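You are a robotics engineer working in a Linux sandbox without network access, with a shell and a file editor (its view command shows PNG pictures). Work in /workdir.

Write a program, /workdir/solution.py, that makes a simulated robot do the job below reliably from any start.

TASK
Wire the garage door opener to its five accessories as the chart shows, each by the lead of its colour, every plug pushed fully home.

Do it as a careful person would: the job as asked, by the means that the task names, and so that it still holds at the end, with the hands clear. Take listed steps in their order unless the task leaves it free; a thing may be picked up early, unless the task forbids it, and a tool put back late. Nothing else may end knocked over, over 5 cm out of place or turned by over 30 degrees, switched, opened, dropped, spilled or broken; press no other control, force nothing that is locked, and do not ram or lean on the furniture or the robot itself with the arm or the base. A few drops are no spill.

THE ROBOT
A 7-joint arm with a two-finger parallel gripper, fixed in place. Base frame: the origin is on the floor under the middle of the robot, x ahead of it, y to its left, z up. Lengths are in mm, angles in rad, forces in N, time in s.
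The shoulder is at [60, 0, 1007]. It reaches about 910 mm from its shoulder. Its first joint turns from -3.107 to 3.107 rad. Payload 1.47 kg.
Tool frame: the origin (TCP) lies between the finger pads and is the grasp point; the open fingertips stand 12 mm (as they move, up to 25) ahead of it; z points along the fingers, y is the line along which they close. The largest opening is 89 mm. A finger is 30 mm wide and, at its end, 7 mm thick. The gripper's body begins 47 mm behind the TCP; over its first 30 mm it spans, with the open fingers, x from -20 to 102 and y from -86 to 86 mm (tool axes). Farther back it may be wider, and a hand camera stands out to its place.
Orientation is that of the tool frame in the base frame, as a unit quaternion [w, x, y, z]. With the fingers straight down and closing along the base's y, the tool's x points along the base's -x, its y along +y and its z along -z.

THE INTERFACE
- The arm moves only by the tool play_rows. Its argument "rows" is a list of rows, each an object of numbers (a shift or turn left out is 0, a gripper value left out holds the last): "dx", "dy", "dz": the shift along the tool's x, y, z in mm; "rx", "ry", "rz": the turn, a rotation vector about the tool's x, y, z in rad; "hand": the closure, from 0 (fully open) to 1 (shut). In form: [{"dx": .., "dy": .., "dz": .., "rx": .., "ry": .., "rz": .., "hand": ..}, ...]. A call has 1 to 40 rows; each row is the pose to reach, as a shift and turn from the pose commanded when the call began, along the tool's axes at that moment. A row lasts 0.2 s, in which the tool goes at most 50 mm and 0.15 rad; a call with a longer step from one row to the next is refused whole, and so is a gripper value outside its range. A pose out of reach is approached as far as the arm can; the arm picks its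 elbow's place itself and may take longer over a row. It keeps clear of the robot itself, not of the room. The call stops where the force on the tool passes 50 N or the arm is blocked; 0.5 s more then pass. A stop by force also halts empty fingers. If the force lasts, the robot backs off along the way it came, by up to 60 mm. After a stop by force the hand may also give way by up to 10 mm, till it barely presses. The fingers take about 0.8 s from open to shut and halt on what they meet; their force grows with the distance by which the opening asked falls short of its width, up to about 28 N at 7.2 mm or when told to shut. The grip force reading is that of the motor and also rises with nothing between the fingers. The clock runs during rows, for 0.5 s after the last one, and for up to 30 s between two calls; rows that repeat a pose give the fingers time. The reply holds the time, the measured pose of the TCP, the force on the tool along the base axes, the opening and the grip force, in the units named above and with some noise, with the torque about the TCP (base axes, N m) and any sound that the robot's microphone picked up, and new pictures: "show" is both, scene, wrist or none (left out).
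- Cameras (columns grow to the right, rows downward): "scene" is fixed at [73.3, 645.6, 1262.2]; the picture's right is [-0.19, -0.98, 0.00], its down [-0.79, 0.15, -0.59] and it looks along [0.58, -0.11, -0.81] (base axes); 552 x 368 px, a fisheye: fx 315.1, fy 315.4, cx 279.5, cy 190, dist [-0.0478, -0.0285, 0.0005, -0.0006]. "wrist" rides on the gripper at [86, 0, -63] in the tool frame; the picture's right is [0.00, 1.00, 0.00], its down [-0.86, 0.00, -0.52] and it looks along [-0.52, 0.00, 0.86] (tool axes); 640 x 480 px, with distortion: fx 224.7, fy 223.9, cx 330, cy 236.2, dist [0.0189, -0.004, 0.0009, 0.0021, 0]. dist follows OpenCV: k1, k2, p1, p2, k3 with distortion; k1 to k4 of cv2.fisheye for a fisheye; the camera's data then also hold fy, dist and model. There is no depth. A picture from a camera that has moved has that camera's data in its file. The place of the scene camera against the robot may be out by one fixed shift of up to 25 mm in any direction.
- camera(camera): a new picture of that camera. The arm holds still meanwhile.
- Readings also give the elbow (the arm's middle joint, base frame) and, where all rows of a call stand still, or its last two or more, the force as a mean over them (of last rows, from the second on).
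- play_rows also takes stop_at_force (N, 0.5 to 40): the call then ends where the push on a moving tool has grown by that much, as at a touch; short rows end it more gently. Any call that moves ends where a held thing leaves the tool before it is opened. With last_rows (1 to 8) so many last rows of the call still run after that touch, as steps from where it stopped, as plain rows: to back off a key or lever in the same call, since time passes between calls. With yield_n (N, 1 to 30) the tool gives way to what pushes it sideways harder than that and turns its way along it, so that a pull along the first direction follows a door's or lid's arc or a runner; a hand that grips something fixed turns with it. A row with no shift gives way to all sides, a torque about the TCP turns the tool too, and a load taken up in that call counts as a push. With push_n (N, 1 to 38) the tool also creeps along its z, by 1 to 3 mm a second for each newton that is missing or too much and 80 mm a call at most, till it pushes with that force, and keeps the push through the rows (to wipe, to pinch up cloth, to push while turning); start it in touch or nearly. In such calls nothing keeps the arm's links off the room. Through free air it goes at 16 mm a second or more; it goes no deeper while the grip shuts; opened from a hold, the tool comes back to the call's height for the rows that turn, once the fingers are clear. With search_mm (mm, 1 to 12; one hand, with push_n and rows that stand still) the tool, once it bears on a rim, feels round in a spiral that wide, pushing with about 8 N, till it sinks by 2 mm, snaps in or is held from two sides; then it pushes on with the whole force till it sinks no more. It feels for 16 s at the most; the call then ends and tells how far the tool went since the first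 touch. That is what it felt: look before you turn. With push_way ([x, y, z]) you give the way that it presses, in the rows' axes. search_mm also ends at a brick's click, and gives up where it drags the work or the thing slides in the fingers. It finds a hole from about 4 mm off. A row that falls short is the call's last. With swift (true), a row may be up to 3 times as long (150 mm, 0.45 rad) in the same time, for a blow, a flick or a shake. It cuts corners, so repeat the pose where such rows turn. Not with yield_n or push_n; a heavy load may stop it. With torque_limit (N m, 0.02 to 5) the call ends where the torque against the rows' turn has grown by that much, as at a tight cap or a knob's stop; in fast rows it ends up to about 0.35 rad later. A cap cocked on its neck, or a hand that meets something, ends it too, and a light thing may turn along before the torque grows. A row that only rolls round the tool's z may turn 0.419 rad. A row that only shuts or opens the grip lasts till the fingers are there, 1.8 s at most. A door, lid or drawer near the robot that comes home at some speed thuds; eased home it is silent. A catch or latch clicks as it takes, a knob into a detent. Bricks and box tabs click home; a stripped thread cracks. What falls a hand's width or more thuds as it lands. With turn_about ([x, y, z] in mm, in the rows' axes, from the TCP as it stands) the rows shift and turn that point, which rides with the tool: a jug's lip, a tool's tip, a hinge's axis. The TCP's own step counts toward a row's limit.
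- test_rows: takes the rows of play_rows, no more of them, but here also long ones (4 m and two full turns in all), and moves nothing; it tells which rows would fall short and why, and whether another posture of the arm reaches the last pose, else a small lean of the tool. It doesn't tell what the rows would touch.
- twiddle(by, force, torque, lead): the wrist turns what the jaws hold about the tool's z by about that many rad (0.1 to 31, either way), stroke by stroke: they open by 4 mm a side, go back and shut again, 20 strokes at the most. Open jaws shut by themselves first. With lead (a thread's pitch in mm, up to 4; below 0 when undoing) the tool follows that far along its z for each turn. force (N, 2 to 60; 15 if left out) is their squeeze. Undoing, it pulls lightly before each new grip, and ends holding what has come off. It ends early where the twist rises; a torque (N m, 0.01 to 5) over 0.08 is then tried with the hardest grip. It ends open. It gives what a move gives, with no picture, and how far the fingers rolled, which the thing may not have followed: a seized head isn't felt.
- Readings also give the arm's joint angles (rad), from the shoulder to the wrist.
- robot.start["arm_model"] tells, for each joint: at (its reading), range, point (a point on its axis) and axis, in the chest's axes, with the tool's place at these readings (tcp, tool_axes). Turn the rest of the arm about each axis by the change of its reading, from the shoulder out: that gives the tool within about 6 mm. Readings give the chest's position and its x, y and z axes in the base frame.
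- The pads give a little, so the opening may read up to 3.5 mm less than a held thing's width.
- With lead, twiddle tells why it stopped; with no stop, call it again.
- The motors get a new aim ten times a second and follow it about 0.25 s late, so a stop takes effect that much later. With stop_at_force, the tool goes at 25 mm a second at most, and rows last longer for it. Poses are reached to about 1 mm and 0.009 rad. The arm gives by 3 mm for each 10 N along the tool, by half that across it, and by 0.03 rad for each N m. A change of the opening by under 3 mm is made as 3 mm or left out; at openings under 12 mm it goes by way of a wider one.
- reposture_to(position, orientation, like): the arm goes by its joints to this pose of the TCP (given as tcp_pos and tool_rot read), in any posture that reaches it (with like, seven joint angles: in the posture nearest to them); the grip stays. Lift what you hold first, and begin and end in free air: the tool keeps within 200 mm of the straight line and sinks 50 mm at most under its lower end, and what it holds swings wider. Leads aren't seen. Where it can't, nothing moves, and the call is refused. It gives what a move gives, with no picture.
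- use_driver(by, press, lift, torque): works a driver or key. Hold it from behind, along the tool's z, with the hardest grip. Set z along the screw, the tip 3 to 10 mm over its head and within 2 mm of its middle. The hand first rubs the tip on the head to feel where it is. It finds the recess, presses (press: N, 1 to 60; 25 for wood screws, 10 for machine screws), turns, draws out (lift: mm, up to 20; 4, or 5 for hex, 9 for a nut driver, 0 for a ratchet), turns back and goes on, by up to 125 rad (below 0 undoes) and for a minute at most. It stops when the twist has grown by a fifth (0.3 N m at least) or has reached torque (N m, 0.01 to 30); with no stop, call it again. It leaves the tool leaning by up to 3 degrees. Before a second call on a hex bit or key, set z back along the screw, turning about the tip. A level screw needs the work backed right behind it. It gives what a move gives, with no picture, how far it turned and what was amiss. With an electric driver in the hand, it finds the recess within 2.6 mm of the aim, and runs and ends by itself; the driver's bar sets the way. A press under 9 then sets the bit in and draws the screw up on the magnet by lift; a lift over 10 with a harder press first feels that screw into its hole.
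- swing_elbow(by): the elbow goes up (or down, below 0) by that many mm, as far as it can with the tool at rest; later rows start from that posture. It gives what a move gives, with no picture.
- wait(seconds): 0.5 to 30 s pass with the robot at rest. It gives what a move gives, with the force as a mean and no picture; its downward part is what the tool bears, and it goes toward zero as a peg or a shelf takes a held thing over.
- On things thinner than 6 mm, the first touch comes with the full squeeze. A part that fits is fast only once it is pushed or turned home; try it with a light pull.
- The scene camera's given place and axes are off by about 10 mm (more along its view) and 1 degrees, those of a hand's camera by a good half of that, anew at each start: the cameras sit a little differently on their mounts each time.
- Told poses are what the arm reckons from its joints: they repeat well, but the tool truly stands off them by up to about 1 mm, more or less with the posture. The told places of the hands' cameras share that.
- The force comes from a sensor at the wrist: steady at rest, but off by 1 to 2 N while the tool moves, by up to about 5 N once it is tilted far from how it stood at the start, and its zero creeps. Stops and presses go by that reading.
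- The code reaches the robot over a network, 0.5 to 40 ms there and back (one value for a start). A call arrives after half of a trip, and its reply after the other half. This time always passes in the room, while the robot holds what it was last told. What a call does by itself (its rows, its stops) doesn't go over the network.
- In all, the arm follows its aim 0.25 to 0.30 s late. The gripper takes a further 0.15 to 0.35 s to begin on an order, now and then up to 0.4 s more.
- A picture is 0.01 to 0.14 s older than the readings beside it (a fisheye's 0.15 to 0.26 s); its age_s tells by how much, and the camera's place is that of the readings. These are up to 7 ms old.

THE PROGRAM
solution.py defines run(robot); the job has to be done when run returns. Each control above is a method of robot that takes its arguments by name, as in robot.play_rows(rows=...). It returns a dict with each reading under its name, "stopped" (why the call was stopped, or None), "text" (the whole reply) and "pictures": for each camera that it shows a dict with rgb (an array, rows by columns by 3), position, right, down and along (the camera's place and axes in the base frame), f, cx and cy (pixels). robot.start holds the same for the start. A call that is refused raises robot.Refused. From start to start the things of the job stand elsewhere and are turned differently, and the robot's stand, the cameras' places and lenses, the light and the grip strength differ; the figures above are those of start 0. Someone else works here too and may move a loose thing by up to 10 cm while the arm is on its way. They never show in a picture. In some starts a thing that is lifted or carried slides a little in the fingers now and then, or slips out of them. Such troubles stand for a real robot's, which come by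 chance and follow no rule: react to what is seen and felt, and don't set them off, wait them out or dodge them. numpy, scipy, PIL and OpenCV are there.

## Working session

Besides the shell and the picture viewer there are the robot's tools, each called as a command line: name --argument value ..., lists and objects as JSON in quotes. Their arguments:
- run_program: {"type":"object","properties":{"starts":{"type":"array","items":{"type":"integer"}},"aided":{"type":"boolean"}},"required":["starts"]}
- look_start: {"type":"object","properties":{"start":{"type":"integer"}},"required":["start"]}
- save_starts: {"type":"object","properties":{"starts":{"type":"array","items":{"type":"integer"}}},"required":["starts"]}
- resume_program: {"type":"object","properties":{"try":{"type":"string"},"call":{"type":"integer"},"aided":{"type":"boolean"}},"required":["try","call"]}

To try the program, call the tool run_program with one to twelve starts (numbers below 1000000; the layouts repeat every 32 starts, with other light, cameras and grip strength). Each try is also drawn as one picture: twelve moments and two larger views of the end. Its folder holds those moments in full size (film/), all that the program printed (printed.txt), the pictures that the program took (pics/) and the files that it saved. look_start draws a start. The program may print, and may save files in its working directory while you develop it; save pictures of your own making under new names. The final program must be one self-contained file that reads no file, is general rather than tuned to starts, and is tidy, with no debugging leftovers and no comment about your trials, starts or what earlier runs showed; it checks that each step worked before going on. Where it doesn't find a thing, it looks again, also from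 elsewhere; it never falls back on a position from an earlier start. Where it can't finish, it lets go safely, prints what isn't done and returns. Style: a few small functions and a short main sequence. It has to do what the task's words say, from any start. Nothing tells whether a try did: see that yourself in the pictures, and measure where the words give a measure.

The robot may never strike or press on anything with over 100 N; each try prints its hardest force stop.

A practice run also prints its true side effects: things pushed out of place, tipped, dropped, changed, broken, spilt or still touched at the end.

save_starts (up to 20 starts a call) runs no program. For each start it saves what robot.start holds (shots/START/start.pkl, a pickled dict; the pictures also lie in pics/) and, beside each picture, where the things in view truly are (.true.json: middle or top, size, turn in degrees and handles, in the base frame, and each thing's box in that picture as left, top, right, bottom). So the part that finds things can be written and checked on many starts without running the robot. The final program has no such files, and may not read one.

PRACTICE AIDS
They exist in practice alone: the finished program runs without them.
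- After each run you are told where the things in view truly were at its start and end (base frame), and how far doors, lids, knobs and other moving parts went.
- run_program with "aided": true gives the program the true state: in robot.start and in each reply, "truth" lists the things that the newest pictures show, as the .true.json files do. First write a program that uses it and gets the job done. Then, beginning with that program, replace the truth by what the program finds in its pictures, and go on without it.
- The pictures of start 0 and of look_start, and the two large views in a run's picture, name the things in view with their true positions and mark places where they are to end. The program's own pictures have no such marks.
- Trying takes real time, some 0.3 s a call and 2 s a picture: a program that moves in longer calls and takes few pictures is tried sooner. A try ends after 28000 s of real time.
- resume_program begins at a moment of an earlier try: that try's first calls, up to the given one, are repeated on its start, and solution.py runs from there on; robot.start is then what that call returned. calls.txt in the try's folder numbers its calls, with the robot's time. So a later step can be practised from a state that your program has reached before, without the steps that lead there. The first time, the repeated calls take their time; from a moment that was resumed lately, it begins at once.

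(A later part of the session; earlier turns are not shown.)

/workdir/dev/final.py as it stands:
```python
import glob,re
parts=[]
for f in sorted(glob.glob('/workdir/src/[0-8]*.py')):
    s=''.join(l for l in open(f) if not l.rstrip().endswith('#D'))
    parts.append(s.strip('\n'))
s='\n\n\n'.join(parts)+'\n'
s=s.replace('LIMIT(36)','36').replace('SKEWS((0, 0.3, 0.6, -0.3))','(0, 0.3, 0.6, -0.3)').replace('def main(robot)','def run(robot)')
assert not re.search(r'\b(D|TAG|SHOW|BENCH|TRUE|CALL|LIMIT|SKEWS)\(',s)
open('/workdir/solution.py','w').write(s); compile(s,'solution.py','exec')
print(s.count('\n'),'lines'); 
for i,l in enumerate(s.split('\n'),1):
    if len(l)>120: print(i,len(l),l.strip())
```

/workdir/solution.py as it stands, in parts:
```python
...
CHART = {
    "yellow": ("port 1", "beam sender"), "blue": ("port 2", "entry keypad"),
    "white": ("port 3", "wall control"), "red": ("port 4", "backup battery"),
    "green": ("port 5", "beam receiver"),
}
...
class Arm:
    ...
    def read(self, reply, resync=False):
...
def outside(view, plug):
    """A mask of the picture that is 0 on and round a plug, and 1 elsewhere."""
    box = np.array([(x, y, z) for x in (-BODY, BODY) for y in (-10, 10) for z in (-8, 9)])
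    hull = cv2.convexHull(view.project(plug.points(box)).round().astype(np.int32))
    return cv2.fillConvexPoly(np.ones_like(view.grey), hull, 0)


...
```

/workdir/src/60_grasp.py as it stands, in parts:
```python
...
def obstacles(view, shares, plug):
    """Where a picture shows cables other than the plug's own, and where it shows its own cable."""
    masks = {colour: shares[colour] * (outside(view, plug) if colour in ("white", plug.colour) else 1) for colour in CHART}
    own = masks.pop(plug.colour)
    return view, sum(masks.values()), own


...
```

```bash
cd /workdir && grep -n "masks = " -A3 src/60_grasp.py && python3 - <<'E'
p='/workdir/src/60_grasp.py'
s=open(p).read()
old='''    masks = {colour: shares[colour] * (outside(view, plug) if colour in ("white", plug.colour) else 1) for colour in CHART}
'''
new='''    around = outside(view, plug)
    masks = {colour: shares[colour] * (around if colour in ("white", plug.colour) else 1) for colour in CHART}
'''
assert old in s
open(p,'w').write(s.replace(old,new))
E
python3 dev/final.py && python3 -m pyflakes solution.py 2>&1 | head; cp solution.py dev/final_v2.py; cp -r src src_v15; md5sum solution.py
```

```text
46:    masks = {colour: shares[colour] * (outside(view, plug) if colour in ("white", plug.colour) else 1) for colour in CHART}
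47-    own = masks.pop(plug.colour)
48-    return view, sum(masks.values()), own
49-
1133 lines
python3.13: No module named pyflakes
80e492ec63a211fe7e49438f03809726  solution.py
```

run_program --starts '[416,417,418,419,420,421,422,423,424,425,426,427]'

```text
start 416: the program ran to its end; ended at 2227 s after 1112 calls; force stops 0; side effects: none; picture: runs/026_start416/film.png
truly, at the start (base frame, mm): yellow lead middle [393.0, 542.0, 743.0]; yellow plug middle [500.0, 525.0, 747.0], turned -85.0 degrees; yellow plug middle [495.0, 577.0, 747.0], turned -85.0 degrees; blue lead middle [404.0, 201.0, 743.0]; blue plug middle [510.0, 215.0, 747.0], turned -96.0 degrees; blue plug middle [504.0, 163.0, 747.0], turned -97.0 degrees; white lead middle [368.0, 283.0, 744.0]; white plug middle [466.0, 327.0, 747.0], turned -51.0 degrees; white plug middle [434.0, 367.0, 747.0], turned -51.0 degrees; red lead middle [361.0, 22.0, 744.0]; red plug middle [427.0, 101.0, 747.0], turned -55.0 degrees; red plug middle [465.0, 60.0, 747.0], turned -56.0 degrees; green lead middle [323.0, -5.0, 743.0]; green plug middle [436.0, -21.0, 748.0], turned -109.0 degrees; green plug middle [404.0, -67.0, 747.0], turned -112.0 degrees
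truly, at the end (base frame, mm): yellow lead middle [477.0, 446.0, 767.0]; yellow plug middle [572.0, 340.0, 790.0], turned -90.0 degrees; yellow plug middle [572.0, 550.0, 790.0], turned -90.0 degrees; blue lead middle [488.0, 172.0, 801.0]; blue plug middle [571.0, 295.0, 790.0], turned -89.0 degrees; blue plug middle [571.0, 60.0, 790.0], turned -91.0 degrees; white lead middle [475.0, 350.0, 768.0]; white plug middle [571.0, 250.0, 790.0], turned -90.0 degrees; white plug middle [571.0, 450.0, 790.0], turned -89.0 degrees; red lead middle [489.0, 67.0, 773.0]; red plug middle [569.0, 204.0, 790.0], turned -87.0 degrees; red plug middle [569.0, -38.0, 791.0], turned -89.0 degrees; green lead middle [382.0, -147.0, 764.0]; green plug middle [262.0, -136.0, 660.0], turned 59.0 degrees; green plug middle [572.0, -128.0, 790.0], turned -90.0 degrees; wiring chart middle [889.0, 623.0, 873.0], turned -85.0 degrees
Not done: port 5 (empty)

start 417: the program ran to its end; ended at 1239 s after 611 calls; force stops 0; side effects: none; picture: runs/026_start417/film.png
truly, at the start (base frame, mm): yellow lead middle [-1.0, 563.0, 743.0]; yellow plug middle [98.0, 605.0, 747.0], turned -53.0 degrees; yellow plug middle [66.0, 647.0, 747.0], turned -53.0 degrees; blue lead middle [226.0, 324.0, 743.0]; blue plug middle [297.0, 406.0, 748.0], turned -54.0 degrees; blue plug middle [326.0, 363.0, 747.0], turned -55.0 degrees; white lead middle [200.0, 360.0, 744.0]; white plug middle [258.0, 451.0, 747.0], turned -17.0 degrees; white plug middle [208.0, 467.0, 747.0], turned -17.0 degrees; red lead middle [386.0, 185.0, 744.0]; red plug middle [395.0, 290.0, 747.0], turned -18.0 degrees; red plug middle [445.0, 274.0, 747.0], turned -18.0 degrees; green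 lead middle [434.0, 146.0, 744.0]; green plug middle [498.0, 234.0, 748.0], turned -48.0 degrees; green plug middle [529.0, 193.0, 747.0], turned -50.0 degrees
truly, at the end (base frame, mm): yellow lead middle [128.0, 546.0, 765.0]; yellow plug middle [270.0, 539.0, 790.0], turned -45.0 degrees; yellow plug middle [122.0, 687.0, 790.0], turned -45.0 degrees; blue lead middle [321.0, 360.0, 761.0]; blue plug middle [302.0, 506.0, 790.0], turned -44.0 degrees; blue plug middle [467.0, 340.0, 790.0], turned -46.0 degrees; white lead middle [195.0, 479.0, 763.0]; white plug middle [333.0, 475.0, 790.0], turned -45.0 degrees; white plug middle [192.0, 616.0, 790.0], turned -44.0 degrees; red lead middle [389.0, 296.0, 761.0]; red plug middle [364.0, 442.0, 790.0], turned -45.0 degrees; red plug middle [535.0, 271.0, 790.0], turned -46.0 degrees; green lead middle [444.0, 254.0, 771.0]; green plug middle [397.0, 411.0, 790.0], turned -45.0 degrees; green plug middle [601.0, 208.0, 790.0], turned -45.0 degrees; wiring chart middle [341.0, 992.0, 873.0], turned -39.0 degrees
All ten plugs are home.

start 418: the program ran to its end; ended at 910 s after 468 calls; force stops 0; side effects: none; picture: runs/026_start418/film.png
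truly, at the start (base frame, mm): yellow lead middle [-63.0, 597.0, 743.0]; yellow plug middle [37.0, 647.0, 747.0], turned -54.0 degrees; yellow plug middle [0.0, 681.0, 747.0], turned -47.0 degrees; blue lead middle [259.0, 398.0, 743.0]; blue plug middle [253.0, 506.0, 747.0], turned -11.0 degrees; blue plug middle [304.0, 496.0, 747.0], turned -10.0 degrees; white lead middle [56.0, 528.0, 743.0]; white plug middle [152.0, 570.0, 747.0], turned -54.0 degrees; white plug middle [125.0, 612.0, 747.0], turned -48.0 degrees; red lead middle [313.0, 368.0, 745.0]; red plug middle [385.0, 444.0, 748.0], turned -56.0 degrees; red plug middle [415.0, 401.0, 747.0], turned -57.0 degrees; green lead middle [486.0, 150.0, 743.0]; green plug middle [503.0, 256.0, 747.0], turned -23.0 degrees; green plug middle [551.0, 236.0, 747.0], turned -23.0 degrees
truly, at the end (base frame, mm): yellow lead middle [128.0, 617.0, 766.0]; yellow plug middle [270.0, 610.0, 790.0], turned -45.0 degrees; yellow plug middle [121.0, 758.0, 790.0], turned -45.0 degrees; blue lead middle [321.0, 431.0, 762.0]; blue plug middle [301.0, 577.0, 790.0], turned -44.0 degrees; white lead middle [193.0, 551.0, 762.0]; white plug middle [333.0, 546.0, 790.0], turned -45.0 degrees; white plug middle [192.0, 687.0, 790.0], turned -45.0 degrees; red lead middle [388.0, 367.0, 761.0]; red plug middle [364.0, 512.0, 790.0], turned -45.0 degrees; green plug middle [397.0, 482.0, 790.0], turned -45.0 degrees; wiring chart middle [418.0, 985.0, 873.0], turned -30.0 degrees
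All ten plugs are home.

start 419: the program ran to its end; ended at 859 s after 457 calls; force stops 0; side effects: none; picture: runs/026_start419/film.png
truly, at the start (base frame, mm): yellow lead middle [483.0, 534.0, 743.0]; yellow plug middle [556.0, 455.0, 747.0], turned -123.0 degrees; yellow plug middle [584.0, 498.0, 747.0], turned -123.0 degrees; blue lead middle [480.0, 158.0, 745.0]; blue plug middle [562.0, 228.0, 747.0], turned -62.0 degrees; blue plug middle [585.0, 181.0, 747.0], turned -63.0 degrees; white lead middle [457.0, 289.0, 743.0]; white plug middle [563.0, 302.0, 747.0], turned -69.0 degrees; white plug middle [545.0, 350.0, 747.0], turned -69.0 degrees; red lead middle [471.0, 90.0, 743.0]; red plug middle [569.0, 51.0, 747.0], turned -126.0 degrees; red plug middle [538.0, 9.0, 747.0], turned -126.0 degrees; green lead middle [453.0, -150.0, 743.0]; green plug middle [558.0, -130.0, 747.0], turned -93.0 degrees; green plug middle [556.0, -182.0, 747.0], turned -93.0 degrees
truly, at the end (base frame, mm): yellow lead middle [527.0, 396.0, 765.0]; yellow plug middle [622.0, 290.0, 790.0], turned -90.0 degrees; yellow plug middle [622.0, 500.0, 790.0], turned -90.0 degrees; blue lead middle [532.0, 128.0, 762.0]; blue plug middle [621.0, 245.0, 790.0], turned -89.0 degrees; blue plug middle [621.0, 10.0, 790.0], turned -90.0 degrees; white lead middle [526.0, 300.0, 763.0]; white plug middle [622.0, 200.0, 790.0], turned -90.0 degrees; white plug middle [621.0, 400.0, 790.0], turned -89.0 degrees; red lead middle [534.0, 34.0, 761.0]; red plug middle [620.0, 155.0, 790.0], turned -90.0 degrees; red plug middle [620.0, -87.0, 790.0], turned -91.0 degrees; green lead middle [543.0, -34.0, 771.0]; green plug middle [622.0, 110.0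, 789.0], turned -90.0 degrees; green plug middle [622.0, -178.0, 790.0], turned -90.0 degrees; wiring chart middle [952.0, 530.0, 873.0], turned -76.0 degrees
All ten plugs are home.

start 420: the program ran to its end; ended at 914 s after 482 calls; force stops 0; side effects: none; picture: runs/026_start420/film.png
truly, at the start (base frame, mm): yellow lead middle [29.0, 643.0, 743.0]; yellow plug middle [132.0, 671.0, 747.0], turned -61.0 degrees; yellow plug middle [107.0, 716.0, 747.0], turned -61.0 degrees; blue lead middle [176.0, 380.0, 743.0]; blue plug middle [221.0, 477.0, 747.0], turned -38.0 degrees; blue plug middle [262.0, 445.0, 747.0], turned -38.0 degrees; white lead middle [142.0, 506.0, 743.0]; white plug middle [215.0, 584.0, 747.0], turned -29.0 degrees; white plug middle [170.0, 609.0, 747.0], turned -29.0 degrees; red lead middle [297.0, 384.0, 743.0]; red plug middle [377.0, 453.0, 747.0], turned -63.0 degrees; red plug middle [400.0, 406.0, 747.0], turned -64.0 degrees; green lead middle [381.0, 260.0, 743.0]; green plug middle [449.0, 343.0, 747.0], turned -53.0 degrees; green plug middle [480.0, 302.0, 747.0], turned -53.0 degrees
truly, at the end (base frame, mm): yellow lead middle [128.0, 617.0, 765.0]; yellow plug middle [270.0, 610.0, 790.0], turned -45.0 degrees; yellow plug middle [121.0, 758.0, 790.0], turned -44.0 degrees; blue lead middle [321.0, 431.0, 762.0]; blue plug middle [301.0, 577.0, 790.0], turned -44.0 degrees; blue plug middle [467.0, 412.0, 790.0], turned -45.0 degrees; white lead middle [195.0, 550.0, 763.0]; white plug middle [333.0, 546.0, 790.0], turned -45.0 degrees; white plug middle [192.0, 687.0, 790.0], turned -45.0 degrees; red lead middle [389.0, 367.0, 761.0]; red plug middle [364.0, 512.0, 790.0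], turned -45.0 degrees; red plug middle [535.0, 342.0, 790.0], turned -45.0 degrees; green lead middle [443.0, 325.0, 771.0]; green plug middle [397.0, 482.0, 790.0], turned -45.0 degrees; green plug middle [600.0, 279.0, 790.0], turned -46.0 degrees
All ten plugs are home.

start 421: the program ran to its end; ended at 1084 s after 546 calls; force stops 0; side effects: none; picture: runs/026_start421/film.png
truly, at the start (base frame, mm): yellow lead middle [433.0, 566.0, 743.0]; yellow plug middle [507.0, 488.0, 747.0], turned -123.0 degrees; yellow plug middle [535.0, 532.0, 747.0], turned -123.0 degrees; blue lead middle [429.0, 195.0, 744.0]; blue plug middle [519.0, 253.0, 747.0], turned -72.0 degrees; blue plug middle [535.0, 204.0, 747.0], turned -72.0 degrees; white lead middle [415.0, 330.0, 743.0]; white plug middle [520.0, 305.0, 747.0], turned -89.0 degrees; white plug middle [519.0, 357.0, 747.0], turned -89.0 degrees; red lead middle [402.0, 154.0, 743.0]; red plug middle [512.0, 152.0, 748.0], turned -97.0 degrees; red plug middle [491.0, 108.0, 747.0], turned -103.0 degrees; green lead middle [430.0, 43.0, 743.0]; green plug middle [534.0, 15.0, 747.0], turned -119.0 degrees; green plug middle [508.0, -31.0, 747.0], turned -119.0 degrees
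truly, at the end (base frame, mm): yellow lead middle [477.0, 446.0, 765.0]; yellow plug middle [572.0, 340.0, 790.0], turned -90.0 degrees; yellow plug middle [572.0, 550.0, 790.0], turned -90.0 degrees; blue lead middle [482.0, 178.0, 762.0]; blue plug middle [571.0, 295.0, 790.0], turned -89.0 degrees; blue plug middle [571.0, 60.0, 790.0], turned -90.0 degrees; white lead middle [476.0, 350.0, 763.0]; white plug middle [571.0, 250.0, 790.0], turned -90.0 degrees; white plug middle [571.0, 450.0, 790.0], turned -89.0 degrees; red lead middle [484.0, 85.0, 761.0]; red plug middle [570.0, 205.0, 790.0], turned -90.0 degrees; green lead middle [493.0, 16.0, 771.0]; green plug middle [572.0, 160.0, 790.0], turned -90.0 degrees
All ten plugs are home.

start 422: the program ran to its end; ended at 1047 s after 544 calls; force stops 0; side effects: none; picture: runs/026_start422/film.png
truly, at the start (base frame, mm): yellow lead middle [80.0, 639.0, 743.0]; yellow plug middle [185.0, 663.0, 747.0], turned -63.0 degrees; yellow plug middle [161.0, 709.0, 747.0], turned -63.0 degrees; blue lead middle [224.0, 461.0, 744.0]; blue plug middle [278.0, 549.0, 747.0], turned -49.0 degrees; blue plug middle [320.0, 516.0, 747.0], turned -45.0 degrees; white lead middle [189.0, 563.0, 743.0]; white plug middle [281.0, 611.0, 747.0], turned -48.0 degrees; white plug middle [250.0, 657.0, 747.0], turned -46.0 degrees; red lead middle [411.0, 289.0, 743.0]; red plug middle [473.0, 375.0, 747.0], turned -50.0 degrees; red plug middle [506.0, 335.0, 747.0], turned -50.0 degrees; green lead middle [531.0, 204.0, 743.0]; green plug middle [587.0, 296.0, 747.0], turned -45.0 degrees; green plug middle [624.0, 259.0, 747.0], turned -45.0 degrees
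truly, at the end (base frame, mm): yellow lead middle [198.0, 618.0, 765.0]; yellow plug middle [340.0, 610.0, 790.0], turned -45.0 degrees; yellow plug middle [192.0, 758.0, 790.0], turned -45.0 degrees; blue lead middle [392.0, 432.0, 762.0]; blue plug middle [372.0, 577.0, 790.0], turned -43.0 degrees; blue plug middle [538.0, 412.0, 790.0], turned -45.0 degrees; white lead middle [266.0, 549.0, 763.0]; white plug middle [404.0, 546.0, 790.0], turned -45.0 degrees; white plug middle [262.0, 687.0, 790.0], turned -45.0 degrees; red lead middle [460.0, 367.0, 761.0]; red plug middle [435.0, 513.0, 790.0], turned -45.0 degrees; red plug middle [606.0, 342.0, 790.0], turned -45.0 degrees; green lead middle [514.0, 325.0, 771.0]; green plug middle [468.0, 482.0, 790.0], turned -45.0 degrees; green plug middle [671.0, 279.0, 790.0], turned -46.0 degrees
All ten plugs are home.

start 423: the program ran to its end; ended at 974 s after 516 calls; force stops 0; side effects: none; picture: runs/026_start423/film.png
truly, at the start (base frame, mm): yellow lead middle [333.0, 505.0, 743.0]; yellow plug middle [416.0, 436.0, 747.0], turned -116.0 degrees; yellow plug middle [438.0, 483.0, 747.0], turned -116.0 degrees; blue lead middle [399.0, 119.0, 743.0]; blue plug middle [503.0, 145.0, 747.0], turned -90.0 degrees; blue plug middle [503.0, 93.0, 747.0], turned -90.0 degrees; white lead middle [401.0, 336.0, 743.0]; white plug middle [484.0, 269.0, 747.0], turned -115.0 degrees; white plug middle [506.0, 316.0, 747.0], turned -115.0 degrees; red lead middle [373.0, -10.0, 743.0]; red plug middle [478.0, -7.0, 747.0], turned -103.0 degrees; red plug middle [467.0, -58.0, 747.0], turned -103.0 degrees; green lead middle [354.0, -193.0, 743.0]; green plug middle [444.0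, -133.0, 747.0], turned -70.0 degrees; green plug middle [461.0, -182.0, 747.0], turned -70.0 degrees
truly, at the end (base frame, mm): yellow lead middle [477.0, 346.0, 765.0]; yellow plug middle [572.0, 240.0, 790.0], turned -90.0 degrees; yellow plug middle [572.0, 450.0, 790.0], turned -90.0 degrees; blue lead middle [482.0, 78.0, 762.0]; blue plug middle [571.0, 195.0, 790.0], turned -89.0 degrees; white lead middle [476.0, 250.0, 763.0]; white plug middle [571.0, 150.0, 790.0], turned -90.0 degrees; white plug middle [571.0, 350.0, 790.0], turned -89.0 degrees; red lead middle [484.0, -15.0, 761.0]; red plug middle [570.0, -137.0, 790.0], turned -91.0 degrees; green lead middle [494.0, -84.0, 771.0]; wiring chart middle [844.0, 554.0, 873.0], turned -74.0 degrees
All ten plugs are home.

start 424: the program ran to its end; ended at 1082 s after 546 calls; force stops 0; side effects: none; picture: runs/026_start424/film.png
truly, at the start (base frame, mm): yellow lead middle [370.0, 461.0, 742.0]; yellow plug middle [478.0, 466.0, 747.0], turned -73.0 degrees; yellow plug middle [463.0, 516.0, 747.0], turned -73.0 degrees; blue lead middle [401.0, 241.0, 743.0]; blue plug middle [505.0, 216.0, 747.0], turned -118.0 degrees; blue plug middle [481.0, 170.0, 747.0], turned -118.0 degrees; white lead middle [482.0, 351.0, 743.0]; white plug middle [569.0, 290.0, 747.0], turned -111.0 degrees; white plug middle [588.0, 338.0, 747.0], turned -111.0 degrees; red lead middle [482.0, 216.0, 750.0]; red plug middle [583.0, 176.0, 747.0], turned -125.0 degrees; red plug middle [553.0, 134.0, 747.0], turned -125.0 degrees; green lead middle [428.0, -47.0, 743.0]; green plug middle [535.0, -53.0, 747.0], turned -107.0 degrees; green plug middle [520.0, -102.0, 747.0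], turned -107.0 degrees
truly, at the end (base frame, mm): yellow lead middle [527.0, 396.0, 765.0]; yellow plug middle [622.0, 290.0, 790.0], turned -90.0 degrees; yellow plug middle [622.0, 500.0, 790.0], turned -90.0 degrees; blue lead middle [531.0, 128.0, 763.0]; blue plug middle [621.0, 245.0, 790.0], turned -89.0 degrees; blue plug middle [621.0, 10.0, 790.0], turned -90.0 degrees; white lead middle [527.0, 301.0, 763.0]; white plug middle [622.0, 200.0, 790.0], turned -90.0 degrees; white plug middle [622.0, 400.0, 790.0], turned -90.0 degrees; red lead middle [531.0, 34.0, 765.0]; red plug middle [620.0, 155.0, 790.0], turned -90.0 degrees; red plug middle [620.0, -87.0, 790.0], turned -90.0 degrees; green lead middle [542.0, -34.0, 776.0]; green plug middle [622.0, 110.0, 790.0], turned -90.0 degrees; green plug middle [622.0, -178.0, 790.0], turned -91.0 degrees; wiring chart middle [956.0, 483.0, 873.0], turned -82.0 degrees
All ten plugs are home.

start 425: the program ran to its end; ended at 1636 s after 800 calls; force stops 0; side effects: none; picture: runs/026_start425/film.png
truly, at the start (base frame, mm): yellow lead middle [-85.0, 469.0, 739.0]; yellow plug middle [20.0, 492.0, 747.0], turned -64.0 degrees; yellow plug middle [-3.0, 538.0, 747.0], turned -64.0 degrees; blue lead middle [175.0, 428.0, 743.0]; blue plug middle [271.0, 477.0, 747.0], turned -77.0 degrees; blue plug middle [282.0, 426.0, 747.0], turned -77.0 degrees; white lead middle [34.0, 550.0, 745.0]; white plug middle [147.0, 542.0, 747.0], turned -78.0 degrees; white plug middle [136.0, 593.0, 747.0], turned -78.0 degrees; red lead middle [290.0, 231.0, 743.0]; red plug middle [380.0, 287.0, 747.0], turned -73.0 degrees; red plug middle [395.0, 237.0, 747.0], turned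 -73.0 degrees; green lead middle [353.0, 122.0, 743.0]; green plug middle [442.0, 183.0, 747.0], turned -69.0 degrees; green plug middle [460.0, 134.0, 747.0], turned -69.0 degrees
truly, at the end (base frame, mm): yellow lead middle [125.0, 548.0, 766.0]; yellow plug middle [270.0, 539.0, 790.0], turned -45.0 degrees; yellow plug middle [121.0, 687.0, 790.0], turned -44.0 degrees; blue lead middle [316.0, 367.0, 762.0]; blue plug middle [301.0, 506.0, 790.0], turned -44.0 degrees; blue plug middle [467.0, 341.0, 790.0], turned -46.0 degrees; white lead middle [191.0, 477.0, 764.0]; white plug middle [333.0, 475.0, 790.0], turned -45.0 degrees; white plug middle [192.0, 616.0, 790.0], turned -44.0 degrees; red lead middle [397.0, 288.0, 766.0]; red plug middle [364.0, 441.0, 789.0], turned -44.0 degrees; red plug middle [534.0, 270.0, 790.0], turned -46.0 degrees; green lead middle [443.0, 260.0, 770.0]; green plug middle [397.0, 411.0, 789.0], turned -45.0 degrees; green plug middle [600.0, 208.0, 790.0], turned -46.0 degrees
All ten plugs are home.

start 426: the program ran to its end; ended at 1162 s after 575 calls; force stops 0; side effects: none; picture: runs/026_start426/film.png
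truly, at the start (base frame, mm): yellow lead middle [-7.0, 543.0, 743.0]; yellow plug middle [80.0, 606.0, 747.0], turned -40.0 degrees; yellow plug middle [40.0, 639.0, 747.0], turned -40.0 degrees; blue lead middle [237.0, 350.0, 744.0]; blue plug middle [226.0, 457.0, 747.0], turned -8.0 degrees; blue plug middle [277.0, 450.0, 747.0], turned -8.0 degrees; white lead middle [116.0, 409.0, 743.0]; white plug middle [165.0, 504.0, 747.0], turned -13.0 degrees; white plug middle [115.0, 516.0, 747.0], turned -13.0 degrees; red lead middle [248.0, 284.0, 743.0]; red plug middle [304.0, 373.0, 747.0], turned -46.0 degrees; red plug middle [339.0, 336.0, 747.0], turned -46.0 degrees; green lead middle [381.0, 151.0, 743.0]; green plug middle [464.0, 220.0, 747.0], turned -64.0 degrees; green plug middle [486.0, 173.0, 747.0], turned -64.0 degrees
truly, at the end (base frame, mm): yellow lead middle [128.0, 547.0, 765.0]; yellow plug middle [270.0, 539.0, 790.0], turned -45.0 degrees; yellow plug middle [121.0, 687.0, 790.0], turned -45.0 degrees; blue lead middle [321.0, 361.0, 762.0]; blue plug middle [301.0, 507.0, 790.0], turned -44.0 degrees; blue plug middle [467.0, 341.0, 790.0], turned -46.0 degrees; white lead middle [195.0, 479.0, 763.0]; white plug middle [333.0, 475.0, 790.0], turned -45.0 degrees; white plug middle [192.0, 616.0, 790.0], turned -45.0 degrees; red lead middle [389.0, 296.0, 761.0]; red plug middle [364.0, 442.0, 790.0], turned -45.0 degrees; red plug middle [535.0, 271.0, 790.0], turned -46.0 degrees; green lead middle [444.0, 254.0, 771.0]; green plug middle [397.0, 412.0, 790.0], turned -45.0 degrees; green plug middle [601.0, 208.0, 790.0], turned -46.0 degrees; wiring chart middle [407.0, 938.0, 873.0], turned -61.0 degrees
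All ten plugs are home.

start 427: the program ran to its end; ended at 1077 s after 534 calls; force stops 0; side effects: none; picture: runs/026_start427/film.png
truly, at the start (base frame, mm): yellow lead middle [396.0, 467.0, 743.0]; yellow plug middle [503.0, 454.0, 747.0], turned -83.0 degrees; yellow plug middle [496.0, 505.0, 747.0], turned -83.0 degrees; blue lead middle [410.0, 71.0, 744.0]; blue plug middle [503.0, 123.0, 747.0], turned -74.0 degrees; blue plug middle [518.0, 73.0, 748.0], turned -77.0 degrees; white lead middle [396.0, 306.0, 743.0]; white plug middle [499.0, 278.0, 747.0], turned -91.0 degrees; white plug middle [500.0, 330.0, 747.0], turned -91.0 degrees; red lead middle [411.0, -2.0, 744.0]; red plug middle [515.0, 11.0, 747.0], turned -96.0 degrees; red plug middle [510.0, -41.0, 747.0], turned -96.0 degrees; green lead middle [389.0, -156.0, 743.0]; green plug middle [474.0, -89.0, 747.0], turned -65.0 degrees; green plug middle [495.0, -136.0, 747.0], turned -65.0 degrees
truly, at the end (base frame, mm): yellow lead middle [477.0, 346.0, 765.0]; yellow plug middle [572.0, 240.0, 790.0], turned -90.0 degrees; yellow plug middle [572.0, 450.0, 790.0], turned -90.0 degrees; blue lead middle [482.0, 77.0, 762.0]; blue plug middle [571.0, 194.0, 790.0], turned -89.0 degrees; blue plug middle [571.0, -40.0, 790.0], turned -90.0 degrees; white lead middle [477.0, 251.0, 763.0]; white plug middle [571.0, 150.0, 790.0], turned -90.0 degrees; white plug middle [572.0, 350.0, 790.0], turned -90.0 degrees; red lead middle [484.0, -16.0, 761.0]; red plug middle [570.0, 105.0, 790.0], turned -90.0 degrees; red plug middle [570.0, -137.0, 790.0], turned -91.0 degrees; green lead middle [493.0, -84.0, 771.0]; green plug middle [572.0, 60.0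, 790.0], turned -90.0 degrees; green plug middle [572.0, -228.0, 790.0], turned -91.0 degrees; wiring chart middle [853.0, 385.0, 873.0], turned -80.0 degrees
All ten plugs are home.
```

```bash
cd /workdir && md5sum solution.py && ls runs/026_start416 runs/026_start416/pics | head -30; ls runs/026_start416/pics | wc -l; cat dev/sh2.py; head -c 1500 runs/026_start416/calls.txt
```

```text
80e492ec63a211fe7e49438f03809726  solution.py
runs/026_start416:
calls.txt
film
film.png
pics
printed.txt
solution.py

runs/026_start416/pics:
000_scene.json
000_scene.png
000_wrist.json
000_wrist.png
002_wrist.json
002_wrist.png
005_wrist.json
005_wrist.png
008_wrist.json
008_wrist.png
010_wrist.json
010_wrist.png
013_wrist.json
013_wrist.png
019_wrist.json
019_wrist.png
036_wrist.json
036_wrist.png
038_wrist.json
038_wrist.png
041_wrist.json
408
import sys, glob, cv2, numpy as np, os
sc=float(sys.argv[1]); cols=int(sys.argv[2]); ims=[]
for arg in sys.argv[3:]:
    run,sel=arg.split(':')
    for f in sorted(glob.glob('/workdir/runs/'+run.replace('/','_start')+'/pics/*_wrist.png')):
        n=int(f.split('/')[-1].split('_')[0])
        if not any(int(s.split('-')[0])<=n<=int(s.split('-')[-1]) for s in sel.split(',')): continue
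        im=cv2.imread(f)[::-1,::-1]
        if os.environ.get('CROP'): x0,y0,x1,y1=map(int,os.environ['CROP'].split(',')); im=im[y0:y1,x0:x1]
        im=cv2.resize(im,None,fx=sc,fy=sc,interpolation=cv2.INTER_AREA if sc<1 else cv2.INTER_CUBIC)
        im=np.ascontiguousarray((255*(im/255.)**0.8).astype(np.uint8))
        cv2.putText(im,f"{run[4:]}:{n}",(3,14),0,0.5,(255,0,255),1); ims.append(im)
while len(ims)%cols: ims.append(ims[0]*0)
cv2.imwrite('/workdir/view/a.png',np.vstack([np.hstack(ims[i:i+cols]) for i in range(0,len(ims),cols)]))
1 4.5 s play_rows
2 5.2 s play_rows
3 7.4 s play_rows
4 8.2 s play_rows
5 10.7 s play_rows
6 11.4 s play_rows
7 13.7 s play_rows
8 14.4 s play_rows
9 16.9 s play_rows
10 17.6 s play_rows
11 19.6 s play_rows
12 20.9 s play_rows
13 22.9 s reposture_to
14 23.9 s play_rows
15 24.6 s play_rows
16 26.7 s play_rows
17 30.3 s play_rows
18 32.4 s play_rows
19 33.4 s play_rows
20 34.3 s play_rows
21 35.3 s play_rows
22 40.8 s play_rows
23 42.9 s play_rows
24 43.9 s play_rows
25 44.8 s play_rows
26 45.7 s play_rows
27 47.1 s play_rows
28 48.9 s play_rows
29 49.7 s play_rows
30 51.7 s play_rows
31 52.4 s play_rows
32 54.1 s play_rows
33 54.9 s play_rows
34 56.0 s play_rows
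35 57.3 s reposture_to
36 58.6 s play_rows
37 59.3 s play_rows
38 60.2 s play_rows
39 64.0 s play_rows
40 66.2 s play_rows
41 67.1 s play_rows
42 68.0 s play_rows
43 69.0 s play_rows
44 70.3 s play_rows
45 79.9 s play_rows
46 81.5 s play_rows
47 82.8 s play_rows
48 90.3 s play_rows
49 92.6 s play_rows
50 95.4 s reposture_to
51 96.3 s play_rows
52 97.1 s play_rows
53 98.2 s play_rows
54 104.8 s reposture_to
55 106.1 s play_rows
56 106.8 s play_rows
57 107.7 s play_rows
58 111.5 s play_rows
59 113.7 s play_rows
60 114.7 s play_rows
61 115.6 s play_rows
62 116.5 s play_rows
63 117.7 s play_rows
64 119.2 s play_rows
65 120.4 s play_rows
66 128.5 s play_rows
67 130.0 s play_rows
68 131.2 s play_rows
69 138.7 s play_rows
70 139.9 s play_rows
71 145.9 s reposture_to
72 147.0 s play_rows
73 147.7 s play_rows
74 149.2 s play_ro
```

View /workdir/runs/026_start416/film.png

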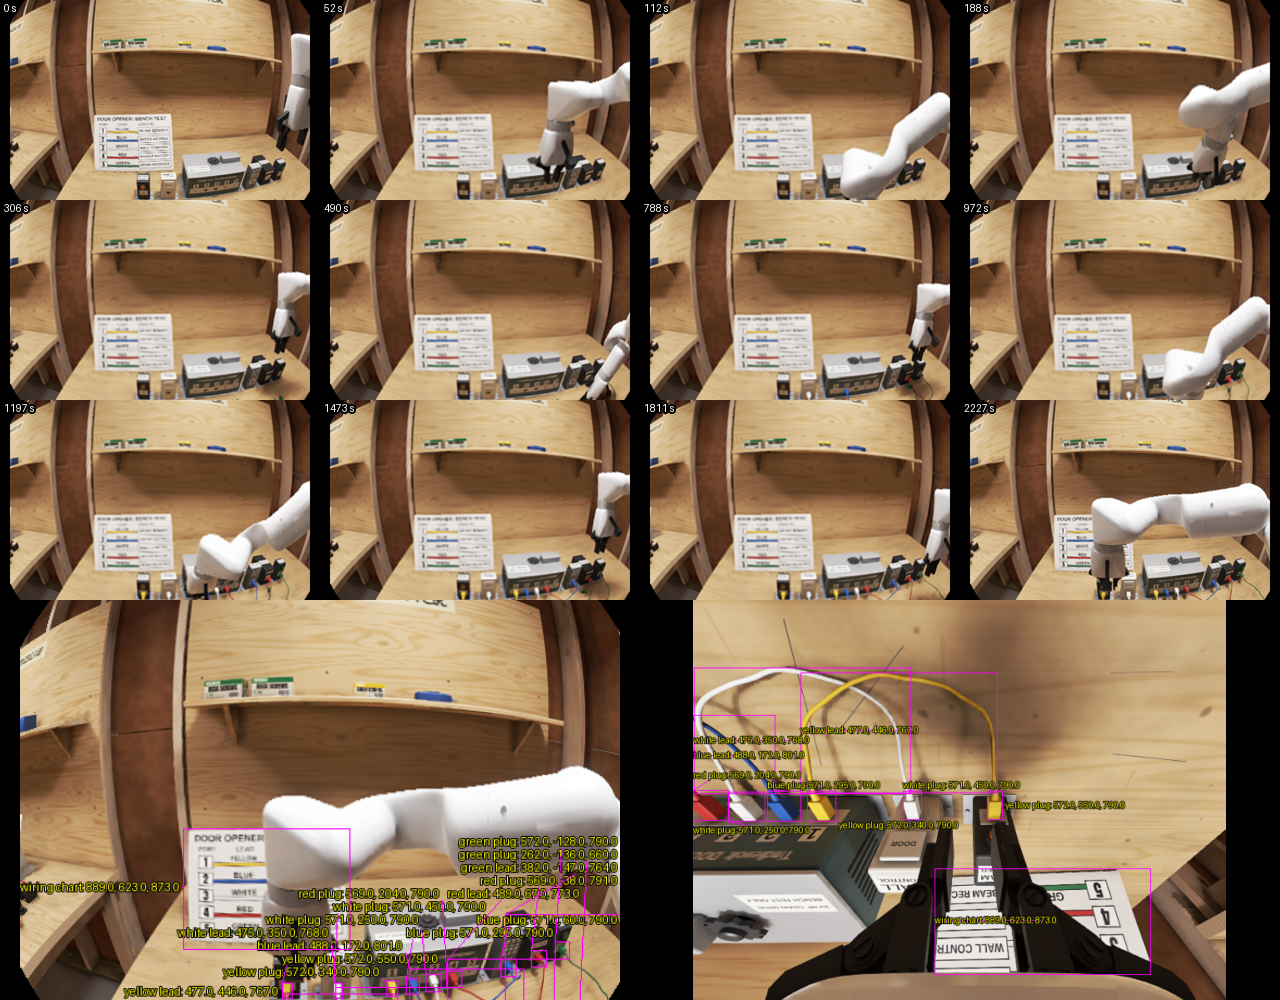

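```bash
cd /workdir && ls runs/026_start416/pics/*_wrist.png | sed 's/.*\///; s/_wrist.png//' | sort -n | tr '\n' ' ' | head -c 1200; python3 dev/sh2.py 0.45 5 026/416:19-200
```

```text
000 002 005 008 010 013 019 036 038 041 046 066 071 093 098 114 118 133 135 140 144 176 196 200 208 232 236 253 257 274 276 280 284 294 314 318 323 325 334 356 359 363 372 394 398 412 416 421 431 435 437 442 457 461 463 476 481 491 495 503 527 529 533 543 563 566 579 581 588 610 612 614 621 642 644 653 675 679 681 685 704 708 722 738 742 744 748 752 763 767 769 773 785 789 794 798 812 816 820 822 826 843 847 862 867 871 873 877 881 885 887 889 891 893 895 897 901 903 905 909 913 915 920 924 928 932 936 938 942 946 950 954 958 961 965 969 973 977 979 981 983 985 987 989 993 995 997 1001 1005 1007 1011 1016 1020 1024 1028 1030 1034 1038 1042 1046 1050 1052 1056 1060 1065 1069 1071 1073 1075 1077 1079 1081 1085 1087 1089 1093 1097 1099 1103 1107 1111 1115 1119 1121 1126 1130 1134 1138 1142 1144 1148 1152 1156 1160 1162 1164 1166 1168 1170 1172 1176 1178 1180 
```

View /workdir/view/a.png

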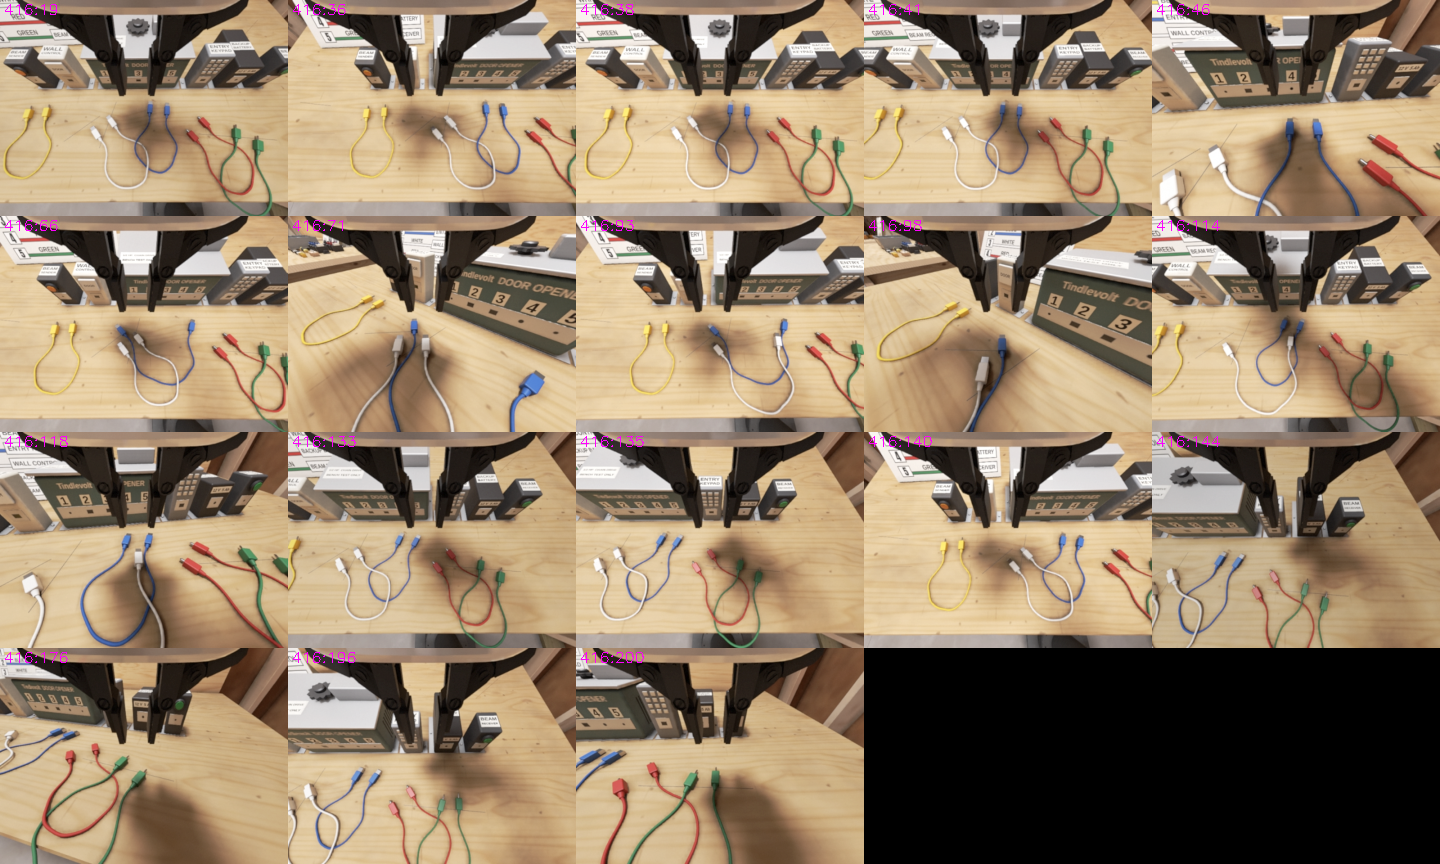

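```bash
cd /workdir && sed -n 140,240p runs/026_start416/calls.txt | tr '\n' ';' | sed 's/play_rows/p/g'; CROP=220,220,480,480 python3 dev/sh2.py 2.4 2 026/416:135,140,144,196; cp view/a.png view/b.png; python3 dev/sh2.py 0.45 5 026/416:208-442
```

```text
140 288.7 s p;141 290.1 s p;142 297.5 s p;143 298.7 s p;144 305.7 s reposture_to;145 306.6 s p;146 307.4 s p;147 308.6 s p;148 315.8 s reposture_to;149 317.1 s p;150 317.9 s p;151 318.7 s p;152 322.5 s p;153 324.7 s p;154 325.6 s p;155 327.0 s p;156 335.7 s p;157 336.4 s p;158 337.6 s p;159 338.6 s p;160 339.5 s p;161 341.2 s p;162 342.6 s p;163 343.9 s p;164 345.3 s p;165 346.6 s p;166 347.8 s p;167 349.1 s p;168 350.2 s p;169 351.6 s p;170 352.9 s p;171 354.3 s p;172 355.6 s p;173 357.6 s p;174 358.9 s p;175 364.6 s p;176 365.8 s p;177 372.9 s reposture_to;178 373.8 s p;179 374.6 s p;180 375.8 s p;181 382.4 s reposture_to;182 383.7 s p;183 384.4 s p;184 385.4 s p;185 389.2 s p;186 391.5 s p;187 392.4 s p;188 393.4 s p;189 394.3 s p;190 395.9 s p;191 400.8 s p;192 403.0 s p;193 404.3 s p;194 411.8 s p;195 412.9 s p;196 420.1 s reposture_to;197 421.0 s p;198 421.8 s p;199 423.0 s p;200 430.0 s reposture_to;201 431.3 s p;202 432.0 s p;203 433.0 s p;204 436.8 s p;205 439.1 s p;206 440.0 s p;207 441.0 s p;208 441.9 s p;209 443.5 s p;210 446.4 s p;211 448.0 s p;212 449.3 s p;213 456.8 s p;214 458.0 s p;215 465.2 s reposture_to;216 466.1 s p;217 466.9 s p;218 468.5 s p;219 469.2 s p;220 470.4 s p;221 473.6 s reposture_to;222 474.6 s p;223 475.3 s p;224 476.6 s p;225 480.5 s reposture_to;226 481.8 s p;227 482.6 s p;228 483.4 s p;229 487.3 s p;230 489.5 s p;231 490.4 s p;232 491.4 s p;233 492.4 s p;234 493.7 s p;235 502.0 s p;236 502.8 s p;237 504.1 s p;238 505.1 s p;239 506.0 s p;240 507.8 s p;
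```

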